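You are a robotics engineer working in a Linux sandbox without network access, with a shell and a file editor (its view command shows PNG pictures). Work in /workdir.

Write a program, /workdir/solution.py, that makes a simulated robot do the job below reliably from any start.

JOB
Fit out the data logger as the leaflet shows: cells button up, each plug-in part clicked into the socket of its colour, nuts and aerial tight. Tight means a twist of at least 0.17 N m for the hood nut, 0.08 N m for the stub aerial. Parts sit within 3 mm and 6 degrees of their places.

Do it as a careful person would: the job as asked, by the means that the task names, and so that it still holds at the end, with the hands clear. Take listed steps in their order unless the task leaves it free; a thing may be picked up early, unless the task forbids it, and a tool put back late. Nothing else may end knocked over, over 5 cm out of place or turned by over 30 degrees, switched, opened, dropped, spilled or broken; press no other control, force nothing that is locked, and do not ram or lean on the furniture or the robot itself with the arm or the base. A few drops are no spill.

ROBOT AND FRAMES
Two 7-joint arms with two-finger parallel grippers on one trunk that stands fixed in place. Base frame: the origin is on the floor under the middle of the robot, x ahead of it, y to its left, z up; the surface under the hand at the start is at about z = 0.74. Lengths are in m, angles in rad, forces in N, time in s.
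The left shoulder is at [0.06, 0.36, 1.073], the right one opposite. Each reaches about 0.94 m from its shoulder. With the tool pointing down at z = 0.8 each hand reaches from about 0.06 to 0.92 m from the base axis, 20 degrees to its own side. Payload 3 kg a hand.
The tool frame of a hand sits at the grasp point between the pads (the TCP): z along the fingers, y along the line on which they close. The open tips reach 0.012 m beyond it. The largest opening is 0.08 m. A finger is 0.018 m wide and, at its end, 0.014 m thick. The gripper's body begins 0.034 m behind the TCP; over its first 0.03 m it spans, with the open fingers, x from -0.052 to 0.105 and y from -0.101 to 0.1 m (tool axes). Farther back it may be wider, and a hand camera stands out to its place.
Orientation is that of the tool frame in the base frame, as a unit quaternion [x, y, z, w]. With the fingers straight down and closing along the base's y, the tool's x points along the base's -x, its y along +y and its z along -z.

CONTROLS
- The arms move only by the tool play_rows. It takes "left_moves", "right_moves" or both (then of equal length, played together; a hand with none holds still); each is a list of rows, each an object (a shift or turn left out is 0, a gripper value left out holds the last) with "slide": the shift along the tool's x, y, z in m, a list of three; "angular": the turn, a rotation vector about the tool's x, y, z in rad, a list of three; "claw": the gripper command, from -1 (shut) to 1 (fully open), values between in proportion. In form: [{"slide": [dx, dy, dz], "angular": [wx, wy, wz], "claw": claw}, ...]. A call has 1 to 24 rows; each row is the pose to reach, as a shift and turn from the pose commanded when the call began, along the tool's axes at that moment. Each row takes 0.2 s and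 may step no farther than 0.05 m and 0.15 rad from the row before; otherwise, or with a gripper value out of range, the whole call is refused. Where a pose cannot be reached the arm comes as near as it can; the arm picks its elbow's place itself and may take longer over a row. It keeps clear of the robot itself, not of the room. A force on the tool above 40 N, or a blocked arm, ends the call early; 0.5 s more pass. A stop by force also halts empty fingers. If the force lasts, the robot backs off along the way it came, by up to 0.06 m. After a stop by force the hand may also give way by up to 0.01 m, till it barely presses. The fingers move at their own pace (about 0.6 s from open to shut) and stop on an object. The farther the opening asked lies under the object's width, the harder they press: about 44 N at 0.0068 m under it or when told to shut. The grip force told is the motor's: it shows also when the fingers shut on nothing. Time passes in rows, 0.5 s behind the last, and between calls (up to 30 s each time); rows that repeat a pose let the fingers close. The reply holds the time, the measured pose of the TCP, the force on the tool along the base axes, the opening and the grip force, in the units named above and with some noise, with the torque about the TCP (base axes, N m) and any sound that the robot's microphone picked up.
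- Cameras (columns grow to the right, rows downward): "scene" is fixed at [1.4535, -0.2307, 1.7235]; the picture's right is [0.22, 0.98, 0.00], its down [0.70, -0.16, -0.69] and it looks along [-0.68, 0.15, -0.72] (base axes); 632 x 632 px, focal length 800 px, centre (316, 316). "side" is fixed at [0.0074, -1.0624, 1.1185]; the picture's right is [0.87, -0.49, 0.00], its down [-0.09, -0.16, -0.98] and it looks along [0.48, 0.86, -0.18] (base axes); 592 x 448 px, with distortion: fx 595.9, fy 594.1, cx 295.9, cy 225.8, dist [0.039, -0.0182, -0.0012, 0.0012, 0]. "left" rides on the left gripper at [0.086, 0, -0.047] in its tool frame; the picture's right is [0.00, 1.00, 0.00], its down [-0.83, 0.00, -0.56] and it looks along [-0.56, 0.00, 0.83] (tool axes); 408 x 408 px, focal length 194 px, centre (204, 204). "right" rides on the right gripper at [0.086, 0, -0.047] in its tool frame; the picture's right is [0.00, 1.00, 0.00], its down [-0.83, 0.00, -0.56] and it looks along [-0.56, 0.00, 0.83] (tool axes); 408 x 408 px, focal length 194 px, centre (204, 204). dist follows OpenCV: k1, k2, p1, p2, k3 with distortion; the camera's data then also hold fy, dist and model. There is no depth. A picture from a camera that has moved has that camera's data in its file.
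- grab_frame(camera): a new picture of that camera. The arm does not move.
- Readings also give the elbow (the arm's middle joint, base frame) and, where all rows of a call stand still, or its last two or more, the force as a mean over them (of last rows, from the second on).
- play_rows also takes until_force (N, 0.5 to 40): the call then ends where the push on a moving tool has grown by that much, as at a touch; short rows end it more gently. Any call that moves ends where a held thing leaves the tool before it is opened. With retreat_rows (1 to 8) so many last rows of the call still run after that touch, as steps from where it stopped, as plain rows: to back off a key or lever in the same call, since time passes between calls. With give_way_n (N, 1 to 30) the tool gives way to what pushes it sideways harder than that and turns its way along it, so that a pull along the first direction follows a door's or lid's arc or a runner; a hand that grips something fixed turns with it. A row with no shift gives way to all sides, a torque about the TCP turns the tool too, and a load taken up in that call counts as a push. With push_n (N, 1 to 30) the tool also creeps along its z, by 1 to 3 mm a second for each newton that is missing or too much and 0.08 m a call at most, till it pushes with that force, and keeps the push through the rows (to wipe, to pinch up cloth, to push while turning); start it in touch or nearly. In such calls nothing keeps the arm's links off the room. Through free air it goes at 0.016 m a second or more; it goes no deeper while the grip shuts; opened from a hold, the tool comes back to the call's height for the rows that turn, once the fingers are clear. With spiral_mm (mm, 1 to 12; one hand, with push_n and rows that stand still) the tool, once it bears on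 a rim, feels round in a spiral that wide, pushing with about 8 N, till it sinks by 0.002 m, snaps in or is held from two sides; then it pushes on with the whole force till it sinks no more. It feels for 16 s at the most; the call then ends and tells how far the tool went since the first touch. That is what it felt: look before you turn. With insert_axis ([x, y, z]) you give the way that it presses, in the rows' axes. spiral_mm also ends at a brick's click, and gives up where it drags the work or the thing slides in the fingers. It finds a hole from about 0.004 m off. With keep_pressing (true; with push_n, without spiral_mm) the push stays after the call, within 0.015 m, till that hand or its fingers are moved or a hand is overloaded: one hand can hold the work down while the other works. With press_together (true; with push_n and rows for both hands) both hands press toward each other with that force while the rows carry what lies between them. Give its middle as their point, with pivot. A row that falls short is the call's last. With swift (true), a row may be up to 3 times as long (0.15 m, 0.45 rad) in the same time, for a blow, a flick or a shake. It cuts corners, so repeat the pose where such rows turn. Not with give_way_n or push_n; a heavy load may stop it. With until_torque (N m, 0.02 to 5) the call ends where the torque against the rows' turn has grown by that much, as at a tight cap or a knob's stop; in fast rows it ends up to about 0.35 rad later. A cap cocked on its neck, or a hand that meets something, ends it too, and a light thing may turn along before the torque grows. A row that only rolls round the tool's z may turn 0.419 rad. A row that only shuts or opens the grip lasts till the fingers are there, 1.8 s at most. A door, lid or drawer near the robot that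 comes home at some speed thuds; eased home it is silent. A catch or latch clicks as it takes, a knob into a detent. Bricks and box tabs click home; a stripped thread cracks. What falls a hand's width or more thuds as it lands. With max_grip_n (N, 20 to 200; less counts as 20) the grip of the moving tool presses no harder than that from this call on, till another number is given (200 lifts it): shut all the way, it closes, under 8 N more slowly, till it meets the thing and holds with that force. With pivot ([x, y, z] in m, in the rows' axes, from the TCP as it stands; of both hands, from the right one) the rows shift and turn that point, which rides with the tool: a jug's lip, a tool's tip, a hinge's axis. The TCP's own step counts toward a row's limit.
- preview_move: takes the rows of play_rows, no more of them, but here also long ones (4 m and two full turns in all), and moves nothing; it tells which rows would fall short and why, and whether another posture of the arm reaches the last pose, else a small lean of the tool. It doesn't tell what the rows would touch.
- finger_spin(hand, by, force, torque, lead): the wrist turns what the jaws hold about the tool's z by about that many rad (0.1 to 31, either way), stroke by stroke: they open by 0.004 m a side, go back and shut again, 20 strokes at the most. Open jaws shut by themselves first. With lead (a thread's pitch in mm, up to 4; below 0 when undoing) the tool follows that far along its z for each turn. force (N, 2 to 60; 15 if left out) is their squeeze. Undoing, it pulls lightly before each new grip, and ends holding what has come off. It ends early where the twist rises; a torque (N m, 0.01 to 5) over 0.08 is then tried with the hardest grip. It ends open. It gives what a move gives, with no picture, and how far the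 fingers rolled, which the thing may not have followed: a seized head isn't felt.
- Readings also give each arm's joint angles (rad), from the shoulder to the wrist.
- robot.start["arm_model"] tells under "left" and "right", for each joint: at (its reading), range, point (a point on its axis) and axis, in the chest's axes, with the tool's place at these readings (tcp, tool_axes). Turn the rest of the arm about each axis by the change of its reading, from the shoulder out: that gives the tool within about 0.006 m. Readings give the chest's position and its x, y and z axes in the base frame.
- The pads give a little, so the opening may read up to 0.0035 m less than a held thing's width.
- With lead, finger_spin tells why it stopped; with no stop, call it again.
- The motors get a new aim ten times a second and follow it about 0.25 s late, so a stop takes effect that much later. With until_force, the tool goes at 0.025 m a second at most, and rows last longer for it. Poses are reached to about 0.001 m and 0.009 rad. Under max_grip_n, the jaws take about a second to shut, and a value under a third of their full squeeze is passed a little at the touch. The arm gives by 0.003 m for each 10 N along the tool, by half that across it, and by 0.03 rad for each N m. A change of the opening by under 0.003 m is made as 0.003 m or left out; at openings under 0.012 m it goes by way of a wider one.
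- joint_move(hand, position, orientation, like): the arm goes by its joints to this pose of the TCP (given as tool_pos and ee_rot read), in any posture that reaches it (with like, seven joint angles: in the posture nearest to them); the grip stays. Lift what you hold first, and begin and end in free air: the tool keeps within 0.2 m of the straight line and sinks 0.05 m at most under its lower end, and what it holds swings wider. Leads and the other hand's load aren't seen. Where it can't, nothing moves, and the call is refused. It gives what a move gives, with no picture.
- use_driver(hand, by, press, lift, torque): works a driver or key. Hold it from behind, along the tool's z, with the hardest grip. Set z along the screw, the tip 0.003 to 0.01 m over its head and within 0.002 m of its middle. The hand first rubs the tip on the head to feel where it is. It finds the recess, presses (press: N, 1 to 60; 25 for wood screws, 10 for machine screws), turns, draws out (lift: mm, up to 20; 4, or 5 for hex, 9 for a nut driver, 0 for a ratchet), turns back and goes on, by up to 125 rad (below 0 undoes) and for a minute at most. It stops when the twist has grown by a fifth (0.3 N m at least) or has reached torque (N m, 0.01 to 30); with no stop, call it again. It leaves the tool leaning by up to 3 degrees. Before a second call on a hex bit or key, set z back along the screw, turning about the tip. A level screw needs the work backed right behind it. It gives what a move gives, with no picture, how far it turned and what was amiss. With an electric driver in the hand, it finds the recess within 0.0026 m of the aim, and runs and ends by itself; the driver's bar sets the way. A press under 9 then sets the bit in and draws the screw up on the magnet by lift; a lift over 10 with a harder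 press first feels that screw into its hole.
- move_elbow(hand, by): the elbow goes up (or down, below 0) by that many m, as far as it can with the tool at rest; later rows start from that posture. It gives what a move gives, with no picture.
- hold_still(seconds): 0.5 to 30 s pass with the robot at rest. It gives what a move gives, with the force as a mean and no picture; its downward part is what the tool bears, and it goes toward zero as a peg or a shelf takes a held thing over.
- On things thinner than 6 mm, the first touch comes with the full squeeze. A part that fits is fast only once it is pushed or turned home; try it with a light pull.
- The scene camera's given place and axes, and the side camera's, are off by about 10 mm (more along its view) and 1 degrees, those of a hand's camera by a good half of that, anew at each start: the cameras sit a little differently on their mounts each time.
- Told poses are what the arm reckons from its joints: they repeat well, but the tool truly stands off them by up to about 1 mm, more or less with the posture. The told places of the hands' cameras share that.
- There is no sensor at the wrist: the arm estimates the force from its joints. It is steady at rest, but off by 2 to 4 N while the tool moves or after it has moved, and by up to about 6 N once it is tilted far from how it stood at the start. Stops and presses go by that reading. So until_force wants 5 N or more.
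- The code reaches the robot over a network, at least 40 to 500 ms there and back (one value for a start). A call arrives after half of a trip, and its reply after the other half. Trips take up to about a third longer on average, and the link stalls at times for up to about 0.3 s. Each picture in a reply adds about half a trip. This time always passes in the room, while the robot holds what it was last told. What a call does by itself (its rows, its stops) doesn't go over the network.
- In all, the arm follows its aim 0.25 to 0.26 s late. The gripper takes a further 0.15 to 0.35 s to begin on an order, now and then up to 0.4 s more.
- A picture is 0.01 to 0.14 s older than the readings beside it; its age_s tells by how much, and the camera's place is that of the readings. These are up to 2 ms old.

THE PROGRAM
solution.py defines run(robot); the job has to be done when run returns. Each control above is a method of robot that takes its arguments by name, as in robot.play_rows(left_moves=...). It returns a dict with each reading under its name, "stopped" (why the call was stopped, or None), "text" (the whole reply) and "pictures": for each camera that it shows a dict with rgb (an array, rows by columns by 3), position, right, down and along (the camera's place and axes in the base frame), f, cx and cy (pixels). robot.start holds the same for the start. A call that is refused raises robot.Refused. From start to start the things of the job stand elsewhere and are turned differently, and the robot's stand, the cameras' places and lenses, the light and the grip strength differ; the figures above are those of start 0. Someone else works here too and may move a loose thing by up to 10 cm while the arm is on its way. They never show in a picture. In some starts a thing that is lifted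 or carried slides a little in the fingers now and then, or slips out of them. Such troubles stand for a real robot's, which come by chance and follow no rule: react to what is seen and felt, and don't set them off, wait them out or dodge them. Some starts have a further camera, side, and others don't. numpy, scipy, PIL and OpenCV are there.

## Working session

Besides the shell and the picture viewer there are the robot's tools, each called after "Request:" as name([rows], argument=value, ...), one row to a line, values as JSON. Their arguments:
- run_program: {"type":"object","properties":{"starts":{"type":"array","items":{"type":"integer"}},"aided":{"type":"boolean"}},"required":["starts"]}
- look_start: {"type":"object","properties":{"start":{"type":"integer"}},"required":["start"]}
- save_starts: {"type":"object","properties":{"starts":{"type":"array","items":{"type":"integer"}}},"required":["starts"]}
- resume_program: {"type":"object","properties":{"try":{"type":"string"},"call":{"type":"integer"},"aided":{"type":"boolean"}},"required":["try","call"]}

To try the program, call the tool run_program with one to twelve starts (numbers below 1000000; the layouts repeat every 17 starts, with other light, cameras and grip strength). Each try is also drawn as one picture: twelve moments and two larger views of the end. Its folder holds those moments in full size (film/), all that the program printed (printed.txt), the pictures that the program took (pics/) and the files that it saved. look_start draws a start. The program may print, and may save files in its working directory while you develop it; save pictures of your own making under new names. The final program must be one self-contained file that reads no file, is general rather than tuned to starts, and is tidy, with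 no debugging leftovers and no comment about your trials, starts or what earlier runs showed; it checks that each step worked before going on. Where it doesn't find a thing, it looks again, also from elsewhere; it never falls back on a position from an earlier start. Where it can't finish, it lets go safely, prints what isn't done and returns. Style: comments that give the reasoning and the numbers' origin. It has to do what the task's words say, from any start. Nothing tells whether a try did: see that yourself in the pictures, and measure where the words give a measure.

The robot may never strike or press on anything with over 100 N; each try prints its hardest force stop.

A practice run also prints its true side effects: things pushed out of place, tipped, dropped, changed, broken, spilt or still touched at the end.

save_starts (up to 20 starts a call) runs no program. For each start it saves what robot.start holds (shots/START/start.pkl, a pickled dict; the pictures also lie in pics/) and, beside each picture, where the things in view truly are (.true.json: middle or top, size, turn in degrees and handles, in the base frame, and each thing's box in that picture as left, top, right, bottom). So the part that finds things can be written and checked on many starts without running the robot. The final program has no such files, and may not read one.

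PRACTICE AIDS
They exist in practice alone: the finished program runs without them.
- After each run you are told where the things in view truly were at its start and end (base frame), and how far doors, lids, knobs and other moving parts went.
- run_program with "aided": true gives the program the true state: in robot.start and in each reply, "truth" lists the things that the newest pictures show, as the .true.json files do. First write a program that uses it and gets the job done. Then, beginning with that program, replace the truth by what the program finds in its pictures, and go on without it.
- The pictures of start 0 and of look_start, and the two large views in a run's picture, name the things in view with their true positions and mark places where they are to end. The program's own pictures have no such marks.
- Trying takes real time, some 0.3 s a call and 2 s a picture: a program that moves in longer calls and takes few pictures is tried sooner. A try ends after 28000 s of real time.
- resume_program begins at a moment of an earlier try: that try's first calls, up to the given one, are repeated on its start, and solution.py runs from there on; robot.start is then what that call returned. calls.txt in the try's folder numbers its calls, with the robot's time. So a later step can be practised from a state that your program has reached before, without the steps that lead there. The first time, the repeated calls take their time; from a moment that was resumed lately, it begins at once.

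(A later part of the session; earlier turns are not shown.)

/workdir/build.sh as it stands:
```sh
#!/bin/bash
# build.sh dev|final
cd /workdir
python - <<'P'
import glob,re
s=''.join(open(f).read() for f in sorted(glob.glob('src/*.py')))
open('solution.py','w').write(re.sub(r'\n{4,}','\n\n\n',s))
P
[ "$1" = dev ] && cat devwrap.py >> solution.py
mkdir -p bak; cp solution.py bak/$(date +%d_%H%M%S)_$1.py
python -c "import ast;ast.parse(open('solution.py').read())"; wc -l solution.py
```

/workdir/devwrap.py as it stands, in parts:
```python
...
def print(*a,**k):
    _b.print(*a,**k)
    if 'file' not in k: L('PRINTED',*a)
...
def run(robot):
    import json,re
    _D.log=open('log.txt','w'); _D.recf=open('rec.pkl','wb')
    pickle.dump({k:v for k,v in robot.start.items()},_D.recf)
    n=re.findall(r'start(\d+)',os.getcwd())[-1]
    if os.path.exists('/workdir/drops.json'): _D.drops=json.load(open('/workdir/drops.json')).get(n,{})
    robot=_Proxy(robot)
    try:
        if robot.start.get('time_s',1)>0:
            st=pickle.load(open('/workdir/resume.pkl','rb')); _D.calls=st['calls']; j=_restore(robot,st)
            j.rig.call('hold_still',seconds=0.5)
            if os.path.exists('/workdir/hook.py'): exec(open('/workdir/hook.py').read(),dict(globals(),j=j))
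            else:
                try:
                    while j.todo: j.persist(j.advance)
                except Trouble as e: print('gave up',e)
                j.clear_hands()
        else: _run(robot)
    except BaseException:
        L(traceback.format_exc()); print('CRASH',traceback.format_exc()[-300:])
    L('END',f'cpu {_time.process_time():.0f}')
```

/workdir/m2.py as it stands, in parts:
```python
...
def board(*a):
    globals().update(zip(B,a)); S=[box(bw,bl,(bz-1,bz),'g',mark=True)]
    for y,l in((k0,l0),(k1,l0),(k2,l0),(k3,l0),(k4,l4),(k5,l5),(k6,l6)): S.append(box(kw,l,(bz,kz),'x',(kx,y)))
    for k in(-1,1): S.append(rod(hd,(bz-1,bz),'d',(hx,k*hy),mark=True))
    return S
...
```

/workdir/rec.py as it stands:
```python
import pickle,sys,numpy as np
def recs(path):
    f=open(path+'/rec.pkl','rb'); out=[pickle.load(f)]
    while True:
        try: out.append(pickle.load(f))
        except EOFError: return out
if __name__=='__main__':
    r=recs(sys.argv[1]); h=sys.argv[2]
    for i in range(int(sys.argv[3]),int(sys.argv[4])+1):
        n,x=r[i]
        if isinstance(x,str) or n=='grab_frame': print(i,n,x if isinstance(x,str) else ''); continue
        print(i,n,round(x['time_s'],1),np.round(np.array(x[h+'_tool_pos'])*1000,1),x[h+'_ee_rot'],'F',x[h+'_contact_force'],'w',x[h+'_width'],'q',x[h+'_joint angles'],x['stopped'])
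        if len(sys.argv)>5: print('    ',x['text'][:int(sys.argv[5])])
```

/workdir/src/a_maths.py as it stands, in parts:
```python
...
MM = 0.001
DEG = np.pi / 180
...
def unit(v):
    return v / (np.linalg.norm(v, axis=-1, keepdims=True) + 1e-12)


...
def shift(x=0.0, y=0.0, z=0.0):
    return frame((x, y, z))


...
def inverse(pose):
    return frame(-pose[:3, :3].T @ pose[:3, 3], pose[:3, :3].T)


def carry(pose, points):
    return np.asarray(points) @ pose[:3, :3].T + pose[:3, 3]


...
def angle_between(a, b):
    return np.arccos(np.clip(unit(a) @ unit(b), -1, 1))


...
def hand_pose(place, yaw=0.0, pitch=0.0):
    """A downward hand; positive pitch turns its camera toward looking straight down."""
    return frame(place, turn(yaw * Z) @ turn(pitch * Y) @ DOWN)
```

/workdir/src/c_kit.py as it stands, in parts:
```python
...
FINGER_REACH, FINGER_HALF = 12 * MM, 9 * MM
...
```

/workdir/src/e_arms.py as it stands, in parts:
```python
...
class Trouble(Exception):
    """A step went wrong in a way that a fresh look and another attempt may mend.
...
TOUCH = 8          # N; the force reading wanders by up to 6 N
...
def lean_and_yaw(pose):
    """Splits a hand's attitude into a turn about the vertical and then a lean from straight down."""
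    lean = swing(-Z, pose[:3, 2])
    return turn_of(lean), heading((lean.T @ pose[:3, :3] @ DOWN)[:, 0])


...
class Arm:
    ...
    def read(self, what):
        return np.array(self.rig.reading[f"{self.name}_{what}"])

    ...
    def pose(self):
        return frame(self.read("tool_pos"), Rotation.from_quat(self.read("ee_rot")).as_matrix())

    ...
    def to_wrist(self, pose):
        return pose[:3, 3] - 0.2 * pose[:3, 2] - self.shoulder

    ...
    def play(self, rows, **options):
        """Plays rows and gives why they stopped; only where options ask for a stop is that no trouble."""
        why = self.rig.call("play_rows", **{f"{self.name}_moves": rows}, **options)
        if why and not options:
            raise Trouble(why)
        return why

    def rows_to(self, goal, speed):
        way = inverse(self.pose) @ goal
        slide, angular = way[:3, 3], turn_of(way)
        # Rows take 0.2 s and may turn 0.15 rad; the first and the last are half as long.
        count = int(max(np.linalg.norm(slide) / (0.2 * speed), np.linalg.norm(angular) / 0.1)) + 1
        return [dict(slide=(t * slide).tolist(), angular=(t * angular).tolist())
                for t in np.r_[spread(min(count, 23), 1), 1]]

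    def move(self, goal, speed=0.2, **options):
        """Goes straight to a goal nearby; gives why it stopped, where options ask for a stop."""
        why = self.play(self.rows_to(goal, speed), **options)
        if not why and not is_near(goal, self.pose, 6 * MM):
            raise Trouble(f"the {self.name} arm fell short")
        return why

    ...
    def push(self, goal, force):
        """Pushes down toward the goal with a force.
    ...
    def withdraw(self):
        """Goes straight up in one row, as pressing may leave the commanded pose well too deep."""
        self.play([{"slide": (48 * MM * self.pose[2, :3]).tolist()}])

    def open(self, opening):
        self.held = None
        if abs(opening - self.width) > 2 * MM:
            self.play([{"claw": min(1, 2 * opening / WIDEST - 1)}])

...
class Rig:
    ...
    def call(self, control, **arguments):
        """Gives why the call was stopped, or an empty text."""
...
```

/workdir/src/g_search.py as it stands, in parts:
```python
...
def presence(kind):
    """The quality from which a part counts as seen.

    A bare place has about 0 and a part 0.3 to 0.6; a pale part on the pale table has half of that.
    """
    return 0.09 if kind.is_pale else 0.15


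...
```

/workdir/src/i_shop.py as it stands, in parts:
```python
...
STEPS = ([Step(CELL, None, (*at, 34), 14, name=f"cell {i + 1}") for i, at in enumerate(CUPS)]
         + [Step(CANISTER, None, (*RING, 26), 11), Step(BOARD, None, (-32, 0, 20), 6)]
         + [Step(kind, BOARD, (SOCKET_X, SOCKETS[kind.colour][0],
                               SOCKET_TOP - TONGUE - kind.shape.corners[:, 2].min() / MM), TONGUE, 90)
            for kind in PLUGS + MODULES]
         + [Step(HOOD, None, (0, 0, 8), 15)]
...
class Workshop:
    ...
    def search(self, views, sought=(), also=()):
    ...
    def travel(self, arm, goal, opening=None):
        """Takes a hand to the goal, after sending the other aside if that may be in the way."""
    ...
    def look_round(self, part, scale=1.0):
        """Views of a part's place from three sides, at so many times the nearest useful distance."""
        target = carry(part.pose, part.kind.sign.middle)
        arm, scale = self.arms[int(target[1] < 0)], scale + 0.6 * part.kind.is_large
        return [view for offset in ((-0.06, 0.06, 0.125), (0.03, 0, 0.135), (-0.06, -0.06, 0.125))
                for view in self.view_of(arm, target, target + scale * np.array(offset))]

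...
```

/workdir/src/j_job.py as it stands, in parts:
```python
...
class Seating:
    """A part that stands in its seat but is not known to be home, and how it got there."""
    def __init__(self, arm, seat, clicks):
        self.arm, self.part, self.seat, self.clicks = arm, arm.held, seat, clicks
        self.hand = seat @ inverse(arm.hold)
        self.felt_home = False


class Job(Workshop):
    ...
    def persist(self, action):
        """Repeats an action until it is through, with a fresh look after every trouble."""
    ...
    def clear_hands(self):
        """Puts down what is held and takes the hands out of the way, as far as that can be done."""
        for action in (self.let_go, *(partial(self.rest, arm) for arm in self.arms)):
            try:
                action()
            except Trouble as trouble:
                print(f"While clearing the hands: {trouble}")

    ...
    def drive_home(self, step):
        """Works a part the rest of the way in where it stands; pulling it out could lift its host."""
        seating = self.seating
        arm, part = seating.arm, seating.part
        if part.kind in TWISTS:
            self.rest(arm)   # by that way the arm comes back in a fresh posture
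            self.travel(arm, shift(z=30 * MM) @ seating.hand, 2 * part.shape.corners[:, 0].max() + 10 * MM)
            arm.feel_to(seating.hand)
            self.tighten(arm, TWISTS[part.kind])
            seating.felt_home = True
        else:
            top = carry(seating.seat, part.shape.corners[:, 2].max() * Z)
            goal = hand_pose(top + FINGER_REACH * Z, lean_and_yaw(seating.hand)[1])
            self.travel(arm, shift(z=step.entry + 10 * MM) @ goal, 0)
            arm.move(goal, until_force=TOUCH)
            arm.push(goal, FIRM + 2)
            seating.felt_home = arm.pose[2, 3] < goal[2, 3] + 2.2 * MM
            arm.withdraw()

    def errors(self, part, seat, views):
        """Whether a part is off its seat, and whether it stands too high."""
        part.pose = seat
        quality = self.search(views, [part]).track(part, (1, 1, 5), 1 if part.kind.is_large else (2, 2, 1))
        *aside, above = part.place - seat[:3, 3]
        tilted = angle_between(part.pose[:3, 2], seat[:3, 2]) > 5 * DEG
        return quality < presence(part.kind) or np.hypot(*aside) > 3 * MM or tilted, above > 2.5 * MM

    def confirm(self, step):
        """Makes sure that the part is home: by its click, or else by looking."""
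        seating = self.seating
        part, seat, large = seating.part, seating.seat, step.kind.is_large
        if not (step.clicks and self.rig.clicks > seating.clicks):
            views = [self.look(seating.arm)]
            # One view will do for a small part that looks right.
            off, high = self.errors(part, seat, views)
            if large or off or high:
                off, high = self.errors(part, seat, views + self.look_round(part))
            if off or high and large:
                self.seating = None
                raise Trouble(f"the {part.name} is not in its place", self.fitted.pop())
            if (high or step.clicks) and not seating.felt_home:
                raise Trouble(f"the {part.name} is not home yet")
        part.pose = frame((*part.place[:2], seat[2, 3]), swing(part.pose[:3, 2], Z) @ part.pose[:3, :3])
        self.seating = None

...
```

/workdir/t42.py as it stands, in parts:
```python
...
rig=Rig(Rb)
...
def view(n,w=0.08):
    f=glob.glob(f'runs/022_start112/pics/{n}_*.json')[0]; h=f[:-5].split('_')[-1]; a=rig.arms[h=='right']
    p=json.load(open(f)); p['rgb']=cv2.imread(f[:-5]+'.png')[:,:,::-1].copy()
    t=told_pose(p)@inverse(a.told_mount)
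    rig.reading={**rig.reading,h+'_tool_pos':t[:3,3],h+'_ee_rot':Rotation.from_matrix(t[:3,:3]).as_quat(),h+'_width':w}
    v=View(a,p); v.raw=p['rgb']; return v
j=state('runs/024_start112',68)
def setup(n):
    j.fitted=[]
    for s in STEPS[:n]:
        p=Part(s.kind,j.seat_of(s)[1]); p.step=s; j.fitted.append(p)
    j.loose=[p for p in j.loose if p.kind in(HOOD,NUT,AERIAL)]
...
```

```bash
cd /workdir && python - <<'EOF'
p='src/j_job.py'; s=open(p).read()
def rep(a,b):
    global s
    assert s.count(a)==1,a
    s=s.replace(a,b)
rep('''            seating.felt_home = arm.pose[2, 3] < goal[2, 3] + 2.2 * MM
            arm.withdraw()
''','''            height = arm.pose[2, 3] - goal[2, 3]
            arm.withdraw()
            # The fingertips give by 2 mm at most; where they meet nothing, they end 12 mm too deep.
            if height < -5 * MM:
                self.write_off()
            seating.felt_home = height < 2.2 * MM

    def write_off(self):
        """Strikes the last part off the fitted ones, so that it is sought and fitted anew."""
        part, self.seating = self.fitted.pop(), None
        raise Trouble(f"the {part.name} is not in its place", part)
''')
rep('''        tilted = angle_between(part.pose[:3, 2], seat[:3, 2]) > 5 * DEG
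        return quality < presence(part.kind) or np.hypot(*aside) > 3 * MM or tilted, above > 2.5 * MM
''','''        if part.step.clicks:
            # Half in, such a part may lean and yet stick so fast that a pull would lift the board.
            # An empty socket looks like the part of its colour, only lower.
            astray = np.hypot(*aside) > 6 * MM or above < -4 * MM
        else:
            astray = np.hypot(*aside) > 3 * MM or angle_between(part.pose[:3, 2], seat[:3, 2]) > 5 * DEG
        return astray or quality < presence(part.kind), above > 2.5 * MM
''')
rep('''            # One view will do for a small part that looks right.
            off, high = self.errors(part, seat, views)
            if large or off or high:
                off, high = self.errors(part, seat, views + self.look_round(part))
            if off or high and large:
                self.seating = None
                raise Trouble(f"the {part.name} is not in its place", self.fitted.pop())
''','''            # One view will do for a small part that looks right and was not to click.
            off, high = self.errors(part, seat, views)
            if large or off or high or step.clicks:
                off, high = self.errors(part, seat, views + self.look_round(part))
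            if off or high and large:
                self.write_off()
''')
open(p,'w').write(s)
EOF
cat > t43.py <<'EOF'
from t42 import *
def test(tag,n,idx,vs):
    setup(n); part=j.fitted[idx]; seat=part.pose
    r=j.errors(part,seat,vs)
    print(tag,part.name,len(vs),r,f'q {part.quality:.2f}',(part.place-seat[:3,3])*1000,'tilt %.1f'%(angle_between(part.pose[:3,2],Z)/DEG))
for ks in ((976,979,982),(1128,1131,1134),(1202,1205,1211)):
    vs=[view(k) for k in ks]
    for i in range(6,13): test('seated' if i<12 else 'cocked',13,i,vs)
print([f.split('/')[-1] for f in sorted(glob.glob('runs/022_start112/pics/*.png'),key=lambda f:int(f.split('/')[-1].split('_')[0])) if 430<int(f.split('/')[-1].split('_')[0])<640])
EOF
python t43.py; python chk.py
```

```text
seated blue plug 3 (np.False_, np.False_) q 0.43 [ 2.07 -0.47  0.88] tilt 1.8
seated white plug 3 (np.False_, np.False_) q 0.45 [1.69 0.14 1.12] tilt 0.8
seated yellow plug 3 (np.False_, np.False_) q 0.46 [2.04 0.03 0.96] tilt 1.1
seated red plug 3 (np.False_, np.False_) q 0.47 [ 1.89 -0.44  1.23] tilt 0.8
seated radio module 3 (np.False_, np.False_) q 0.17 [ 0.58 -0.98  1.09] tilt 2.9
seated memory module 3 (np.False_, np.False_) q 0.47 [ 1.88 -0.93  1.03] tilt 0.8
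cocked fuse 3 (np.False_, np.True_) q 0.57 [2.02 2.42 4.78] tilt 6.1
seated blue plug 3 (np.False_, np.False_) q 0.43 [ 1.44 -0.51  1.08] tilt 1.4
seated white plug 3 (np.False_, np.False_) q 0.45 [1.47 0.   1.11] tilt 1.0
seated yellow plug 3 (np.False_, np.False_) q 0.46 [ 1.75 -0.22  1.07] tilt 0.7
seated red plug 3 (np.False_, np.False_) q 0.48 [ 1.8  -0.63  1.15] tilt 0.8
seated radio module 3 (np.False_, np.False_) q 0.18 [ 1.74 -0.8   0.66] tilt 1.0
seated memory module 3 (np.False_, np.False_) q 0.50 [ 1.63 -0.94  1.21] tilt 0.6
cocked fuse 3 (np.False_, np.True_) q 0.58 [1.78 2.19 5.09] tilt 6.8
seated blue plug 3 (np.False_, np.False_) q 0.44 [2.95 1.88 1.  ] tilt 1.2
seated white plug 3 (np.False_, np.False_) q 0.40 [2.88 2.59 0.92] tilt 0.8
seated yellow plug 3 (np.False_, np.True_) q 0.48 [1.67 1.87 2.67] tilt 1.2
seated red plug 3 (np.False_, np.False_) q 0.34 [-0.18  0.32 -1.8 ] tilt 0.7
seated radio module 3 (np.False_, np.True_) q 0.20 [-1.08  0.05 10.56] tilt 2.7
seated memory module 3 (np.False_, np.False_) q 0.46 [ 2.88 -0.49  1.83] tilt 4.3
cocked fuse 3 (np.False_, np.True_) q 0.57 [3.06 1.59 5.21] tilt 0.2
['439_right.png', '448_left.png', '451_left.png', '454_left.png', '458_left.png', '468_left.png', '476_left.png', '481_right.png', '484_right.png', '488_right.png', '492_right.png', '501_right.png', '509_right.png', '515_left.png', '518_left.png', '521_left.png', '525_left.png', '534_left.png', '545_left.png', '549_left.png', '552_left.png', '555_left.png', '559_right.png', '564_right.png', '567_right.png', '572_right.png', '581_right.png', '590_left.png', '593_left.png', '596_left.png', '602_right.png', '612_right.png', '614_left.png', '625_left.png', '637_right.png']
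undefined set()
attrs? set()
once []
long 0
```

```bash
cd /workdir && python - <<'EOF'
import glob,re
n=0;un=[]
for f in sorted(glob.glob('runs/0[12][0-9]_start*/log.txt')):
    if not re.search(r'runs/0(17|18|19|20)',f): continue
    L=open(f).read().split('\n'); step=None; buf=[]
    for l in L:
        if ' STEP ' in l:
            s=l.split('STEP ')[1].split(' cpu')[0]
            if s!=step: buf=[]
            step=s
        buf.append(l)
        if 'FITTED' in l and re.search('plug|module|fuse',l):
            n+=1; t='\n'.join(buf)
            if 'snap' not in t or 'not in its place' in t or 'not home' in t or 'no way in' in t:
                un.append((f,step,'snap' in t,[x.split('PRINTED')[1][:60] for x in buf if 'PRINTED' in x]))
print(n)
for u in un: print(u)
EOF
grep -h "not home\|not in its\|no way in" runs/02[123]_start*/printed.txt
```

```text
158
('runs/018_start26/log.txt', 'memory module', True, [])
('runs/020_start56/log.txt', 'red plug', True, [' red plug: the red plug is not home yet'])
fuse: the fuse is not in its place
fuse: the fuse is not home yet
```

```bash
cd /workdir && python - <<'EOF'
p='src/j_job.py'; s=open(p).read()
def rep(a,b):
    global s
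    assert s.count(a)==1,a
    s=s.replace(a,b)
rep('''        self.felt_home = False
''','''        self.pushed = self.felt_home = False   # by the shut fingers, after it was let go
''')
rep('''            seating.felt_home = height < 2.2 * MM
''','''            seating.pushed, seating.felt_home = True, height < 2.2 * MM
''')
rep('''        """Makes sure that the part is home: by its click, or else by looking."""
''','''        """Makes sure that the part is home: by its click, or else by feeling and looking."""
''')
rep('''        if not (step.clicks and self.rig.clicks > seating.clicks):
            views''','''        if not (step.clicks and self.rig.clicks > seating.clicks):
            if step.clicks and not seating.pushed:   # it is likely half in, which is hard to judge by eye
                raise Trouble(f"the {part.name} has not clicked")
            views''')
s=s.replace("        self.pushed = self.felt_home = False   # by the shut fingers, after it was let go\n","        self.pushed = False      # with the shut fingers, after it was let go\n        self.felt_home = False\n")
open(p,'w').write(s)
EOF
python chk.py; diff bak/src_run023/j_job.py src/j_job.py
python - <<'EOF'
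import sys; sys.argv=['x']
from t42 import *
setup(13)
K=[s.kind for s in STEPS]
st['loose']=[(K.index(p.kind),p.pose,0) for p in j.loose]
st['fitted']=[(K.index(p.kind),p.pose,0) for p in j.fitted]; st['steps']=list(range(13)); st['calls']=910
pickle.dump(st,open('resume.pkl','wb'))
print([p.name for p in j.loose], lean_and_yaw(view(971).tool)[1]/DEG, view(971).tool[:3,3])
EOF
cat > hook.py <<'EOF'
# the moment after the fuse was let go, half in
arm=j.arms[1]; part=j.fitted[-1]
hand=shift(z=-0.048)@arm.pose
arm.held,arm.hold=part,inverse(hand)@part.pose
j.seating=Seating(arm,part.pose,j.rig.clicks); arm.held=None
try: j.confirm(part.step)
except Trouble as e: print('first:',e)
j.persist(j.advance)
print('todo',[s.name for s in j.todo],'clicks',j.rig.clicks)
j.look_round(part)
j.clear_hands()
EOF
echo '{}' > drops.json; ./build.sh dev
```

```text
undefined set()
attrs? set()
once []
long 0
16a17
>         self.pushed = False      # with the shut fingers, after it was let go
352c353
<             seating.felt_home = arm.pose[2, 3] < goal[2, 3] + 2.2 * MM
---
>             height = arm.pose[2, 3] - goal[2, 3]
353a355,363
>             # The fingertips give by 2 mm at most; where they meet nothing, they end 12 mm too deep.
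>             if height < -5 * MM:
>                 self.write_off()
>             seating.pushed, seating.felt_home = True, height < 2.2 * MM
> 
>     def write_off(self):
>         """Strikes the last part off the fitted ones, so that it is sought and fitted anew."""
>         part, self.seating = self.fitted.pop(), None
>         raise Trouble(f"the {part.name} is not in its place", part)
360,361c370,376
<         tilted = angle_between(part.pose[:3, 2], seat[:3, 2]) > 5 * DEG
<         return quality < presence(part.kind) or np.hypot(*aside) > 3 * MM or tilted, above > 2.5 * MM
---
>         if part.step.clicks:
>             # Half in, such a part may lean and yet stick so fast that a pull would lift the board.
>             # An empty socket looks like the part of its colour, only lower.
>             astray = np.hypot(*aside) > 6 * MM or above < -4 * MM
>         else:
>             astray = np.hypot(*aside) > 3 * MM or angle_between(part.pose[:3, 2], seat[:3, 2]) > 5 * DEG
>         return astray or quality < presence(part.kind), above > 2.5 * MM
364c379
<         """Makes sure that the part is home: by its click, or else by looking."""
---
>         """Makes sure that the part is home: by its click, or else by feeling and looking."""
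367a383,384
>             if step.clicks and not seating.pushed:   # it is likely half in, which is hard to judge by eye
>                 raise Trouble(f"the {part.name} has not clicked")
369c386
<             # One view will do for a small part that looks right.
---
>             # One view will do for a small part that looks right and was not to click.
371c388
<             if large or off or high:
---
>             if large or off or high or step.clicks:
374,375c391
<                 self.seating = None
<                 raise Trouble(f"the {part.name} is not in its place", self.fitted.pop())
---
>                 self.write_off()
['hood', 'aerial', 'nut', 'nut'] 89.4628285675113 [0.62 0.08 0.85]
2452 solution.py
```

Request:
resume_program(try="022_start112", call=910, aided=true)

```text
start 112: the program ran to its end; ended at 1770 s after 185 calls; force stops 0; side effects: none; picture: runs/025_start112/film.png
truly, at the start (base frame, m): lithium cell middle [0.801, -0.049, 0.775], turned -1.0 degrees; lithium cell middle [0.736, -0.069, 0.775], turned -79.0 degrees; lithium cell middle [0.874, -0.165, 0.765], turned -134.0 degrees; lithium cell middle [0.844, -0.312, 0.753], turned -8.0 degrees; desiccant canister middle [0.773, -0.245, 0.768], turned 86.0 degrees; circuit board middle [0.807, 0.09, 0.768], turned -90.0 degrees; logger hood middle [0.685, 0.322, 0.797], turned 175.0 degrees; terminal plug middle [0.518, -0.279, 0.746], turned 45.0 degrees; terminal plug middle [0.54, -0.165, 0.756], turned -91.0 degrees; terminal plug middle [0.64, -0.12, 0.763], turned -90.0 degrees; terminal plug middle [0.615, -0.117, 0.756], turned -81.0 degrees; blade fuse middle [0.558, -0.088, 0.756], turned 0.0 degrees; memory module middle [0.611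, -0.281, 0.746], turned -72.0 degrees; radio module middle [0.681, -0.119, 0.756], turned -35.0 degrees; hood nut middle [0.714, -0.265, 0.76], turned 167.0 degrees; hood nut middle [0.732, -0.181, 0.76], turned 30.0 degrees
truly, at the end (base frame, m): lithium cell middle [0.698, 0.09, 0.784], turned 159.0 degrees; lithium cell middle [0.697, 0.131, 0.784], turned -138.0 degrees; lithium cell middle [0.697, 0.05, 0.784], turned 42.0 degrees; lithium cell middle [0.697, 0.17, 0.784], turned -150.0 degrees; desiccant canister middle [0.698, 0.01, 0.776], turned 108.0 degrees; circuit board middle [0.618, 0.051, 0.776], turned 88.0 degrees; logger hood middle [0.685, 0.322, 0.797], turned 175.0 degrees; terminal plug middle [0.621, -0.021, 0.786], turned -93.0 degrees; terminal plug middle [0.622, 0.001, 0.786], turned -93.0 degrees; terminal plug middle [0.623, 0.024, 0.786], turned 87.0 degrees; terminal plug middle [0.623, 0.048, 0.786], turned -93.0 degrees; blade fuse middle [0.624, 0.069, 0.784], turned -90.0 degrees; memory module middle [0.625, 0.093, 0.79], turned -92.0 degrees; radio module middle [0.626, 0.121, 0.792], turned -93.0 degrees; hood nut middle [0.714, -0.265, 0.76], turned 167.0 degrees; hood nut middle [0.732, -0.181, 0.76], turned 30.0 degrees
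first: the fuse has not clicked
fuse: the fuse is not in its place
fuse: the left hand met something
fuse: the fuse has not clicked
todo ['hood', 'nut 1', 'nut 2', 'aerial'] clicks 1
```

```bash
cd /workdir && cut -c1-260 runs/025_start112/log.txt | head -90
```

```text
[1511.5 c911 p0] TROUBLE in confirm : the fuse has not clicked
[1511.5 c911 p0] PRINTED first: the fuse has not clicked
[1511.5 c911 p0] STEP fuse cpu 2
[1518.1 c916 p0]    call play_rows {'until_force': 8} -> stopped in row 2 (right hand): the force on the tool changed by as much as was asked; the commanded pose now lies on the row's line, as far along as the tool got [] [621.9  70.9 812.5] F [0.6, -2.1, 0.5]
[1523.7 c918 p0]   push: before [ 0.3 -0.3  6. ] after [1.5 1.3 6. ] 
[1525.9 c921 p1]    track fuse moved [ 1.7  0.4  7.6 -0.1  0.9  0.2] q 0.56  ERR [-0.7 -2.4  3.1] tilt 1/12
[1542.9 c932 p4]    track fuse moved [ 0.6  0.5 -5.5 -0.5  1.8 -0.2] q 0.43  ERR [-1.7 -2.2 -9.9] tilt 2/12
[1542.9 c932 p4] TROUBLE in confirm : the fuse is not in its place
[1542.9 c932 p4] PRINTED fuse: the fuse is not in its place
[1554.9 c941 p7]   found 0 of 1 in 3 views
[1593.9 c972 p17]   found 1 of 1 in 10 views
[1593.9 c972 p17]   + fuse [624.1  74.2 788.9] q 0.15 ERR [0.1 0.2 0.9] tilt 0/12
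[1610.8 c982 p20]   inspect 3 fuse [624.1  74.6 788.6] q 0.19 ERR [0.1 0.6 0.6] tilt 11/12 moved 0.5
[1610.8 c982 p20]   survey missing []
[1610.8 c982 p20] STEP fuse cpu 9
[1621.8 c991 p23]   inspect 3 fuse [624.1  74.6 788.9] q 0.20 ERR [0.1 0.6 0.9] tilt 10/12 moved 0.3
[1621.8 c991 p23]   pick fuse left move cost 5.7/1.6 yaw -90 lean 0 w 12/21 at [624.2  71.3 796.1]
[1630.1 c995 p24]    track fuse moved [ 0.1  0.3  0.1 -0.   0.  -0.1] q 0.47  ERR [0.2 0.9 1. ] tilt 10/12
[1642.2 c1004 p25]    track fuse moved [ 0.1  0.1  2.1  0.1  0.  -0. ] q 0.14  ERR [ 0.8 -0.1  0.3] tilt 1/3
[1642.2 c1004 p25]    track fuse moved [ -0.1   0.   -1.6   0.  -10.1   0. ] q 0.12  ERR [-0.1 -0.   3.9] tilt 10/3
[1645.6 c1006 p25]    call play_rows {'until_force': 8} -> stopped in row 6 (left hand): the force on the tool changed by as much as was asked; the commanded pose now lies on the row's line, as far along as the tool got ['heard: snap'] [465.6  59.2 772. ] F [-
[1647.6 c1008 p25]   parked fuse [470.1  59.2 765.5] q 0.12 ERR [  0.1  -1.8 -12.5] tilt 0/3
[1647.6 c1008 p25] STEP fuse cpu 10
[1662.6 c1018 p28]   inspect 3 fuse [469.2  59.3 762.5] q 0.48 ERR [0.2 0.3 0.5] tilt 0/3 moved 3.2
[1662.6 c1018 p28]   pick fuse left fit cost 0.5/0.0 yaw -92 lean 0 w 12/21 at [469.2  59.3 774.9]
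[1669.4 c1022 p29]    track fuse moved [0.3 0.5 0.1 0.  0.  1.1] q 0.42  ERR [0.5 0.8 0.6] tilt 0/3
[1672.5 c1024 p29]    call play_rows {'until_force': 8} -> stopped in row 2 (left hand): the force on the tool changed by as much as was asked; the commanded pose now lies on the row's line, as far along as the tool got [] [470.2  60.  793.5] F [1.2, 0.8, 2.0]
[1672.5 c1024 p29] TROUBLE in pick : the left hand met something
[1672.5 c1024 p29] PRINTED fuse: the left hand met something
[1672.5 c1024 p29] STEP fuse cpu 12
[1682.3 c1034 p32]   inspect 3 fuse [454.7  58.5 760.3] q 0.49 ERR [0.7 0.5 0.3] tilt 0/4 moved 14.9
[1682.3 c1034 p32]   pick fuse left fit cost 0.6/0.0 yaw 1 lean 0 w 12/21 at [454.7  58.5 772.7]
[1688.4 c1038 p33]    track fuse moved [-0.1  0.5  0.   0.   0.  -0.4] q 0.25  ERR [0.5 0.9 0.3] tilt 0/4
[1702.0 c1047 p34]    track fuse moved [-0.7  0.   0.8 -0.   0.   0. ] q -0.22  ERR [-0.4 -1.3 -0.4] tilt 0/4
[1702.0 c1047 p34]    track fuse moved [-0.6 -0.   0.8 -0.  -0.5  0. ] q -0.22  ERR [-0.5 -1.2 -0.4] tilt 1/4
[1710.5 c1051 p34]   push: before [ 0.1 -0.1  2.3] after [ 1.3 -0.7  1.3] 
[1715.0 c1053 p34]   push: before [ 1.3 -0.7  1.3] after [ 1.7 -1.2  1.2] 
[1719.4 c1055 p34]   push: before [0.  0.  1.2] after [ 0.9 -0.3  1.1] 
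[1719.4 c1055 p34]   inserted True [ 2.6 -1.5  1.1]
[1722.5 c1057 p34] TROUBLE in confirm : the fuse has not clicked
[1722.5 c1057 p34] PRINTED fuse: the fuse has not clicked
[1722.5 c1057 p34] STEP fuse cpu 13
[1728.7 c1062 p34]    call play_rows {'until_force': 8} -> stopped in row 2 (left hand): the force on the tool changed by as much as was asked; the commanded pose now lies on the row's line, as far along as the tool got [] [621.4  71.  808.2] F [0.5, -0.6, 2.3
[1733.4 c1064 p34]   push: before [ 0.2 -0.   1.9] after [ 0.8 -0.6  1.4] 
[1735.5 c1067 p35]    track fuse moved [ 2.9 -0.   3.1  0.2  2.1 -0.1] q 0.32  ERR [0.1 2.  2.4] tilt 2/0
[1751.0 c1081 p38]    track fuse moved [ 3.1 -1.5  1.3 -0.3  2.4  0. ] q 0.50  ERR [0.3 0.5 0.5] tilt 2/0
[1751.0 c1081 p38]   FITTED fuse
[1751.0 c1081 p38] PRINTED todo ['hood', 'nut 1', 'nut 2', 'aerial'] clicks 1
[1769.6 c1095 p41] END cpu 15
```

```bash
cd /workdir
python rec.py runs/025_start112 right 5 10 900 | cut -c1-1100; python rec.py runs/025_start112 left 139 146 | cut -c1-250
```

```text
5 play_rows 1516.5 [621.3  71.3 824.7] [-0.704, 0.71, -0.001, 0.0] F [0.7, -2.3, 0.8] w 0.0 q [0.62, 0.798, 0.044, 1.529, -0.045, 0.815, -0.881] None
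     time_s: 1516.5
left_tool_pos: [0.3397, 0.4697, 1.0001]
left_ee_rot: [0.002, 1.0, 0.0, 0.0]
left_contact_force: [0.7, -0.1, 0.5]
left_wrist_torque: [0.02, 0.02, 0.02]
left_width: 0.0797
left_gripper_force: 0.0
left_joint angles: [-0.37, -0.723, -0.003, 2.918, -0.002, 0.946, -0.375]
left_elbow: [-0.0772, 0.3069, 1.365]
right_tool_pos: [0.6213, 0.0713, 0.8247]
right_ee_rot: [-0.704, 0.71, -0.001, 0.0]
right_contact_force: [0.7, -2.3, 0.8]
right_wrist_torque: [0.24, -0.09, 0.22]
right_width: 0.0
right_gripper_force: 19.8
right_joint angles: [0.62, 0.798, 0.044, 1.529, -0.045, 0.815, -0.881]
right_elbow: [0.2889, -0.1921, 1.2349]
right joints allow a turn about the tool's z of: [3.316, -3.142]
chest position: [-0.0001, 0.0001, 1.0732]
chest axes: [[1.0, 0.0, 0.0], [0.0, 1.0, 0.0], [0.0, 0.0, 1.0]]
6 play_rows 1518.1 [621.9  70.9 812.5] [-0.705, 0.71, -0.001, 0.0] F [0.6, -2.1, 0.5] w 0.0 q [0.618, 0.82, 0.045, 1.522, -0.049, 0.798, -0.881] stopped in row 2 (right hand): the force on the tool changed by as much as was asked; the commanded pose now lies on the row's line, as far along as the tool got
     time_s: 1518.1
left_tool_pos: [0.3398, 0.4696, 1.0]
left_ee_rot: [0.002, 1.0, 0.0, 0.0]
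left_contact_force: [0.1, -0.3, 0.7]
left_wrist_torque: [0.02, -0.04, 0.02]
left_width: 0.0797
left_gripper_force: 0.0
left_joint angles: [-0.37, -0.723, -0.003, 2.918, -0.002, 0.946, -0.375]
left_elbow: [-0.0772, 0.3069, 1.365]
right_tool_pos: [0.6219, 0.0709, 0.8125]
right_ee_rot: [-0.705, 0.71, -0.001, 0.0]
right_contact_force: [0.6, -2.1, 0.5]
right_wrist_torque: [0.22, 0.07, 0.19]
right_width: 0.0
right_gripper_force: 19.7
right_joint angles: [0.618, 0.82, 0.045, 1.522, -0.049, 0.798, -0.881]
right_elbow: [0.2921, -0.1911, 1.228]
right joints allow a turn about the tool's z of: [3.316, -3.142]
chest position: [-0.0001, -0.0, 1.0732]
chest axes: [[1.0, 0.0, 0.0], [0.0, 1.0, 0.0001], [0.0, -0.0001, 1.0]]
stopped in row 2 (right hand): the force on the tool changed by as much as was asked; the comma
7 play_rows 1522.8 [623.5  72.4 812.1] [-0.703, 0.711, 0.002, 0.002] F [-7.9, -11.0, 30.4] w 0.0 q [0.613, 0.829, 0.051, 1.51, -0.045, 0.799, -0.883] None
     time_s: 1522.8
left_tool_pos: [0.3391, 0.4694, 1.0003]
left_ee_rot: [0.002, 1.0, 0.0, 0.001]
left_contact_force: [0.1, -0.3, 0.9]
left_wrist_torque: [0.03, -0.04, 0.02]
left_width: 0.0797
left_gripper_force: 0.0
left_joint angles: [-0.37, -0.723, -0.003, 2.918, -0.002, 0.946, -0.375]
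left_elbow: [-0.0772, 0.3069, 1.365]
right_tool_pos: [0.6235, 0.0724, 0.8121]
right_ee_rot: [-0.703, 0.711, 0.002, 0.002]
right_contact_force: [-7.9, -11.0, 30.4]
right_wrist_torque: [0.06, 0.23, 0.0]
right_width: 0.0
right_gripper_force: 20.2
right_joint angles: [0.613, 0.829, 0.051, 1.51, -0.045, 0.799, -0.883]
right_elbow: [0.2942, -0.191, 1.2261]
right joints allow a turn about the tool's z of: [3.316, -3.142]
chest position: [-0.0008, -0.0004, 1.0731]
chest axes: [[1.0, 0.0, 0.0008], [0.0, 1.0, 0.0003], [-0.0008, -0.0003, 1.0]]
8 play_rows 1523.7 [623.1  72.5 812.5] [-0.703, 0.711, 0.002, 0.0] F [-1.4, -3.1, 2.1] w 0.0 q [0.611, 0.827, 0.052, 1.511, -0.047, 0.805, -0.881] None
     time_s: 1523.7
left_tool_pos: [0.3398, 0.4696, 0.9999]
left_ee_rot: [0.002, 1.0, 0.0, 0.0]
left_contact_force: [-0.2, 0.1, 0.9]
left_wrist_torque: [-0.03, -0.09, 0.03]
left_width: 0.0797
left_gripper_force: 0.0
left_joint angles: [-0.37, -0.723, -0.003, 2.918, -0.002, 0.946, -0.375]
left_elbow: [-0.0772, 0.3069, 1.365]
right_tool_pos: [0.6231, 0.0725, 0.8125]
right_ee_rot: [-0.703, 0.711, 0.002, 0.0]
right_contact_force: [-1.4, -3.1, 2.1]
right_wrist_torque: [0.27, -0.01, 0.17]
right_width: 0.0
right_gripper_force: 20.0
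right_joint angles: [0.611, 0.827, 0.052, 1.511, -0.047, 0.805, -0.881]
right_elbow: [0.2942, -0.191, 1.2261]
right joints allow a turn about the tool's z of: [3.316, -3.142]
chest position: [-0.0003, 0.0, 1.0728]
chest axes: [[1.0, 0.0, 0.0], [0.0, 1.0, 0.0], [0.0, 0.0, 1.0]]
9 play_rows 1524.7 [623.   72.7 859.8] [-0.703, 0.711, 0.002, 0.001] F [-0.6, -0.7, -1.0] w 0.0 q [0.606, 0.745, 0.059, 1.524, -0.047, 0.874, -0.881] None
     time_s: 1524.7
left_tool_pos: [0.3398, 0.4697, 1.0]
left_ee_rot: [0.002, 1.0, 0.0, 0.0]
left_contact_force: [0.3, 0.0, 0.5]
left_wrist_torque: [-0.05, -0.05, 0.0]
left_width: 0.0797
left_gripper_force: 0.1
left_joint angles: [-0.37, -0.723, -0.003, 2.918, -0.002, 0.946, -0.375]
left_elbow: [-0.0772, 0.3069, 1.365]
right_tool_pos: [0.623, 0.0727, 0.8598]
right_ee_rot: [-0.703, 0.711, 0.002, 0.001]
right_contact_force: [-0.6, -0.7, -1.0]
right_wrist_torque: [0.2, -0.16, 0.19]
right_width: 0.0
right_gripper_force: 19.9
right_joint angles: [0.606, 0.745, 0.059, 1.524, -0.047, 0.874, -0.881]
right_elbow: [0.2829, -0.1999, 1.2491]
right joints allow a turn about the tool's z of: [3.316, -3.142]
chest position: [-0.0004, 0.0, 1.0728]
chest axes: [[1.0, 0.0, 0.0001], [0.0, 1.0, 0.0], [-0.0001, 0.0, 1.0]]
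10 hold_still 1525.9 [623.3  72.6 859.8] [-0.703, 0.711, 0.002, 0.001] F [-1.0, -0.8, -1.2] w 0.0 q [0.606, 0.745, 0.059, 1.522, -0.047, 0.874, -0.881] None
     time_s: 1525.9
left_tool_pos: [0.3399, 0.4696, 0.9999]
left_ee_rot: [0.002, 1.0, 0.0, 0.0]
left_contact_force: [0.5, 0.2, 0.3]
left_mean force: [0.41, 0.27, 0.3]
left_wrist_torque: [-0.06, -0.03, 0.0]
left_width: 0.0797
left_gripper_force: 0.1
left_joint angles: [-0.37, -0.723, -0.003, 2.918, -0.002, 0.946, -0.375]
left_elbow: [-0.0772, 0.3069, 1.365]
right_tool_pos: [0.6233, 0.0726, 0.8598]
right_ee_rot: [-0.703, 0.711, 0.002, 0.001]
right_contact_force: [-1.0, -0.8, -1.2]
right_mean force: [-0.89, -0.82, -1.37]
right_wrist_torque: [0.17, -0.14, 0.19]
right_width: 0.0
right_gripper_force: 19.6
right_joint angles: [0.606, 0.745, 0.059, 1.522, -0.047, 0.874, -0.881]
right_elbow: [0.2829, -0.1999, 1.2491]
chest position: [-0.0003, 0.0, 1.0728]
chest axes: [[1.0, 0.0, 0.0], [0.0, 1.0, 0.0], [0.0, 0.0, 1.0]]
139 play_rows 1705.9 [621.3  70.9 798. ] [0.707, 0.707, 0.002, 0.001] F [0.9, -0.3, 5.3] w 0.0113 q [0.452, 0.653, 0.024, 1.887, -0.031, 0.602, -1.075] None
140 play_rows 1709.6 [622.4  70.4 796.9] [0.71, 0.704, 0.003, 0.006] F [-8.7, 5.0, 32.6] w 0.0115 q [0.449, 0.656, 0.028, 1.887, -0.035, 0.586, -1.08] None
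141 play_rows 1710.5 [622.5  70.3 797. ] [0.71, 0.704, 0.002, 0.004] F [-0.9, 0.4, 7.7] w 0.0113 q [0.447, 0.654, 0.03, 1.887, -0.035, 0.592, -1.08] None
142 play_rows 1714.2 [622.8  69.9 796.8] [0.71, 0.704, 0.0, 0.001] F [-7.4, 4.3, 31.1] w 0.0113 q [0.443, 0.661, 0.033, 1.876, -0.033, 0.604, -1.082] None
143 play_rows 1715.0 [622.9  69.8 796.9] [0.71, 0.704, -0.001, 0.0] F [-0.4, -0.2, 7.7] w 0.0113 q [0.442, 0.66, 0.035, 1.874, -0.035, 0.607, -1.082] None
144 play_rows 1718.5 [623.7  69.5 796.7] [0.707, 0.707, -0.002, -0.001] F [-10.2, 5.2, 32.1] w 0.0113 q [0.442, 0.665, 0.035, 1.868, -0.033, 0.613, -1.075] None
145 play_rows 1719.4 [623.8  69.5 796.8] [0.707, 0.707, -0.002, -0.001] F [-0.9, -0.2, 7.9] w 0.0113 q [0.44, 0.663, 0.037, 1.869, -0.033, 0.613, -1.075] None
146 play_rows 1721.5 [623.8  69.6 796.8] [0.707, 0.707, -0.002, -0.001] F [-0.2, -0.7, 1.7] w 0.0211 q [0.438, 0.661, 0.037, 1.871, -0.033, 0.613, -1.075] None
```

```bash
cd /workdir && cat > t44.py <<'EOF'
# force against commanded offset in the logged pushes
from lib import *
import re
rows=[]
for d in sorted(glob.glob('runs/0[12]*_start*')):
    if not re.search(r'runs/0(19|20)',d): continue
    r=recs(d); step=None
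    for l in open(d+'/log.txt'):
        if ' STEP ' in l: step=l.split('STEP ')[1].split(' cpu')[0]
        m=re.search(r' c(\d+) .*push: before \[(.*?)\] after \[(.*?)\] (\w*)',l)
        if not m or step=='circuit board': continue
        n=int(m[1]); a=np.array(m[3].split(),float); b=np.array(m[2].split(),float)
        if r[n][1]['stopped']: rows.append((d,step,'stop',None)); continue
        x=r[n-1][1]; h=max(('left','right'),key=lambda h:x[h+'_contact_force'][2])
        p=np.array(x[h+'_tool_pos']); F=np.array(x[h+'_contact_force']); F0=np.array(r[n][1][h+'_contact_force'])
        out=p-(0.06,0.36 if h=='left' else -0.36,1.073); R=np.hypot(*out[:2]); u=out[:2]/R; v=np.array([-u[1],u[0]])
        off=a+(p-np.array(r[n][1][h+'_tool_pos']))*1000
        rows.append((d,step,h,np.r_[R,-off[:2]@u,-off[:2]@v,-11.6-off[2],F[:2]@u,F[:2]@v,F[2],b[:2]@u,b[:2]@v,m[4]=='click']))
pickle.dump(rows,open('v/push.pkl','wb'))
print(len(rows),sum(x[2]=='stop' for x in rows))
for h in('left','right'):
    A=np.array([x[3] for x in rows if x[2]==h]); print(h,len(A)); print(' R  cmd(rad,tan,z)  F(rad,tan,z) before(rad,tan) click'); print(A.mean(0),'\n',A.std(0))
    for lo,hi in((0,.55),(.55,.62),(.62,.69),(.69,.76),(.76,1)):
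        B=A[(A[:,0]>=lo)&(A[:,0]<hi)]
        if len(B): print(lo,hi,len(B),B.mean(0),B.std(0)[[1,4,6]])
EOF
python t44.py
```

```text
195 13
left 123
 R  cmd(rad,tan,z)  F(rad,tan,z) before(rad,tan) click
[  0.65  -0.85   0.28 -11.7   -7.87  -0.72  23.28   0.09  -0.14   0.76] 
 [0.06 0.46 0.36 0.67 2.5  1.51 2.37 0.33 0.29 0.43]
0 0.55 3 [  0.55  -1.16   0.05 -10.1   -8.5   -0.09  24.3    0.18   0.28   0.67] [0.35 4.25 7.31]
0.55 0.62 45 [  0.59  -0.73   0.25 -11.65  -8.43  -1.02  24.46   0.12  -0.17   0.96] [0.39 2.3  1.95]
0.62 0.69 44 [  0.66  -0.89   0.41 -11.74  -7.34  -0.68  22.79   0.16  -0.17   0.77] [0.45 2.1  1.51]
0.69 0.76 29 [  0.72  -0.96   0.16 -11.96  -7.9   -0.38  22.35  -0.09  -0.09   0.48] [0.56 2.88 2.06]
0.76 1 2 [  0.77  -0.73   0.17 -11.    -5.28  -1.02  19.75   0.06  -0.16   0.  ] [0.1  0.9  2.15]
right 59
 R  cmd(rad,tan,z)  F(rad,tan,z) before(rad,tan) click
[  0.71  -1.14  -0.14 -11.31  -7.03   0.48  21.64   0.08   0.04   0.14] 
 [0.05 0.44 0.48 0.72 2.42 1.73 2.96 0.25 0.24 0.34]
0.55 0.62 3 [  0.57  -0.96   0.18 -12.   -10.16  -0.06  27.5   -0.57  -0.34   1.  ] [0.3  2.53 5.82]
0.62 0.69 14 [  0.66  -1.23  -0.27 -11.46  -7.18   0.48  23.36   0.12   0.1    0.21] [0.49 2.17 2.1 ]
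0.69 0.76 29 [  0.72  -1.07  -0.16 -11.06  -6.78   0.4   20.82   0.14   0.06   0.07] [0.44 2.52 2.02]
0.76 1 13 [  0.77  -1.23  -0.02 -11.56  -6.72   0.75  20.27   0.05   0.01   0.  ] [0.34 1.81 1.93]
```

```bash
cd /workdir
cat > hook.py <<'EOF'
def top_push(arm,part,yaw,depth,slope,tag):
    top=carry(part.pose,part.shape.corners[:,2].max()*Z)
    goal=hand_pose(top+FINGER_REACH*Z,yaw)
    j.travel(arm,shift(z=18*MM)@goal,0)
    arm.move(shift(z=-2*MM)@goal,until_force=TOUCH)
    j.rig.call('hold_still',seconds=0.5)
    p0=arm.pose; F0=arm.read('contact_force'); u=unit(arm.to_wrist(goal)*(1,1,0)); v=np.cross(Z,u); B=np.array([u,v,Z])
    deeper=shift(*(-depth*MM*(Z+slope*u)))@p0
    why=arm.play(arm.rows_to(deeper,0.005),until_force=34)
    F=arm.read('contact_force'); p=arm.pose
    L('TOP',tag,arm.name,'R %.2f'%np.hypot(*arm.to_wrist(goal)[:2]),depth,slope,'h0 %.1f'%((p0-goal)[2,3]*1000),'moved',B@(p-p0)[:3,3]*1000,'F0',B@F0,'F',B@F,why[:20],'clicks',j.rig.clicks)
    if not why: arm.play([{"slide":(inverse(deeper)@arm.pose)[:3,3].tolist()}])
    arm.withdraw()
left,right=j.arms
for arm,yaw in((left,-np.pi/2),(right,np.pi/2)):
    for idx in (7,10):
        for depth,slope in((12,0),(14,0.15),(14,0.25),(14,0.35)):
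            top_push(arm,j.fitted[idx],yaw,depth,slope,j.fitted[idx].name)
fuse=j.fitted[-1]
top_push(right,fuse,np.pi/2,15,0.2,'fuse')
top_push(right,fuse,np.pi/2,15,0.4,'fuse')
j.look_round(fuse)
j.clear_hands()
EOF
```

```text
(no output)
```

Request:
resume_program(try="022_start112", call=910, aided=true)

```text
start 112: the program ran to its end; ended at 1733 s after 135 calls; force stops 0; side effects: none; picture: runs/026_start112/film.png
truly, at the start (base frame, m): lithium cell middle [0.801, -0.049, 0.775], turned -1.0 degrees; lithium cell middle [0.736, -0.069, 0.775], turned -79.0 degrees; lithium cell middle [0.874, -0.165, 0.765], turned -134.0 degrees; lithium cell middle [0.844, -0.312, 0.753], turned -8.0 degrees; desiccant canister middle [0.773, -0.245, 0.768], turned 86.0 degrees; circuit board middle [0.807, 0.09, 0.768], turned -90.0 degrees; logger hood middle [0.685, 0.322, 0.797], turned 175.0 degrees; terminal plug middle [0.518, -0.279, 0.746], turned 45.0 degrees; terminal plug middle [0.54, -0.165, 0.756], turned -91.0 degrees; terminal plug middle [0.64, -0.12, 0.763], turned -90.0 degrees; terminal plug middle [0.615, -0.117, 0.756], turned -81.0 degrees; blade fuse middle [0.558, -0.088, 0.756], turned 0.0 degrees; memory module middle [0.611, -0.281, 0.746], turned -72.0 degrees; radio module middle [0.681, -0.119, 0.756], turned -35.0 degrees; hood nut middle [0.714, -0.265, 0.76], turned 167.0 degrees; hood nut middle [0.732, -0.181, 0.76], turned 30.0 degrees
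truly, at the end (base frame, m): lithium cell middle [0.698, 0.09, 0.784], turned 159.0 degrees; lithium cell middle [0.697, 0.131, 0.784], turned -138.0 degrees; lithium cell middle [0.698, 0.051, 0.784], turned 42.0 degrees; lithium cell middle [0.697, 0.17, 0.784], turned -150.0 degrees; desiccant canister middle [0.698, 0.011, 0.776], turned 108.0 degrees; circuit board middle [0.63, 0.091, 0.776], turned -90.0 degrees; logger hood middle [0.685, 0.322, 0.797], turned 175.0 degrees; terminal plug middle [0.624, 0.163, 0.786], turned 89.0 degrees; terminal plug middle [0.624, 0.14, 0.786], turned 90.0 degrees; terminal plug middle [0.624, 0.117, 0.786], turned -90.0 degrees; terminal plug middle [0.624, 0.094, 0.786], turned 89.0 degrees; blade fuse middle [0.624, 0.072, 0.784], turned 90.0 degrees; memory module middle [0.624, 0.048, 0.79], turned 90.0 degrees; radio module middle [0.624, 0.021, 0.791], turned 90.0 degrees; hood nut middle [0.715, -0.265, 0.76], turned 167.0 degrees; hood nut middle [0.733, -0.181, 0.76], turned 30.0 degrees
```

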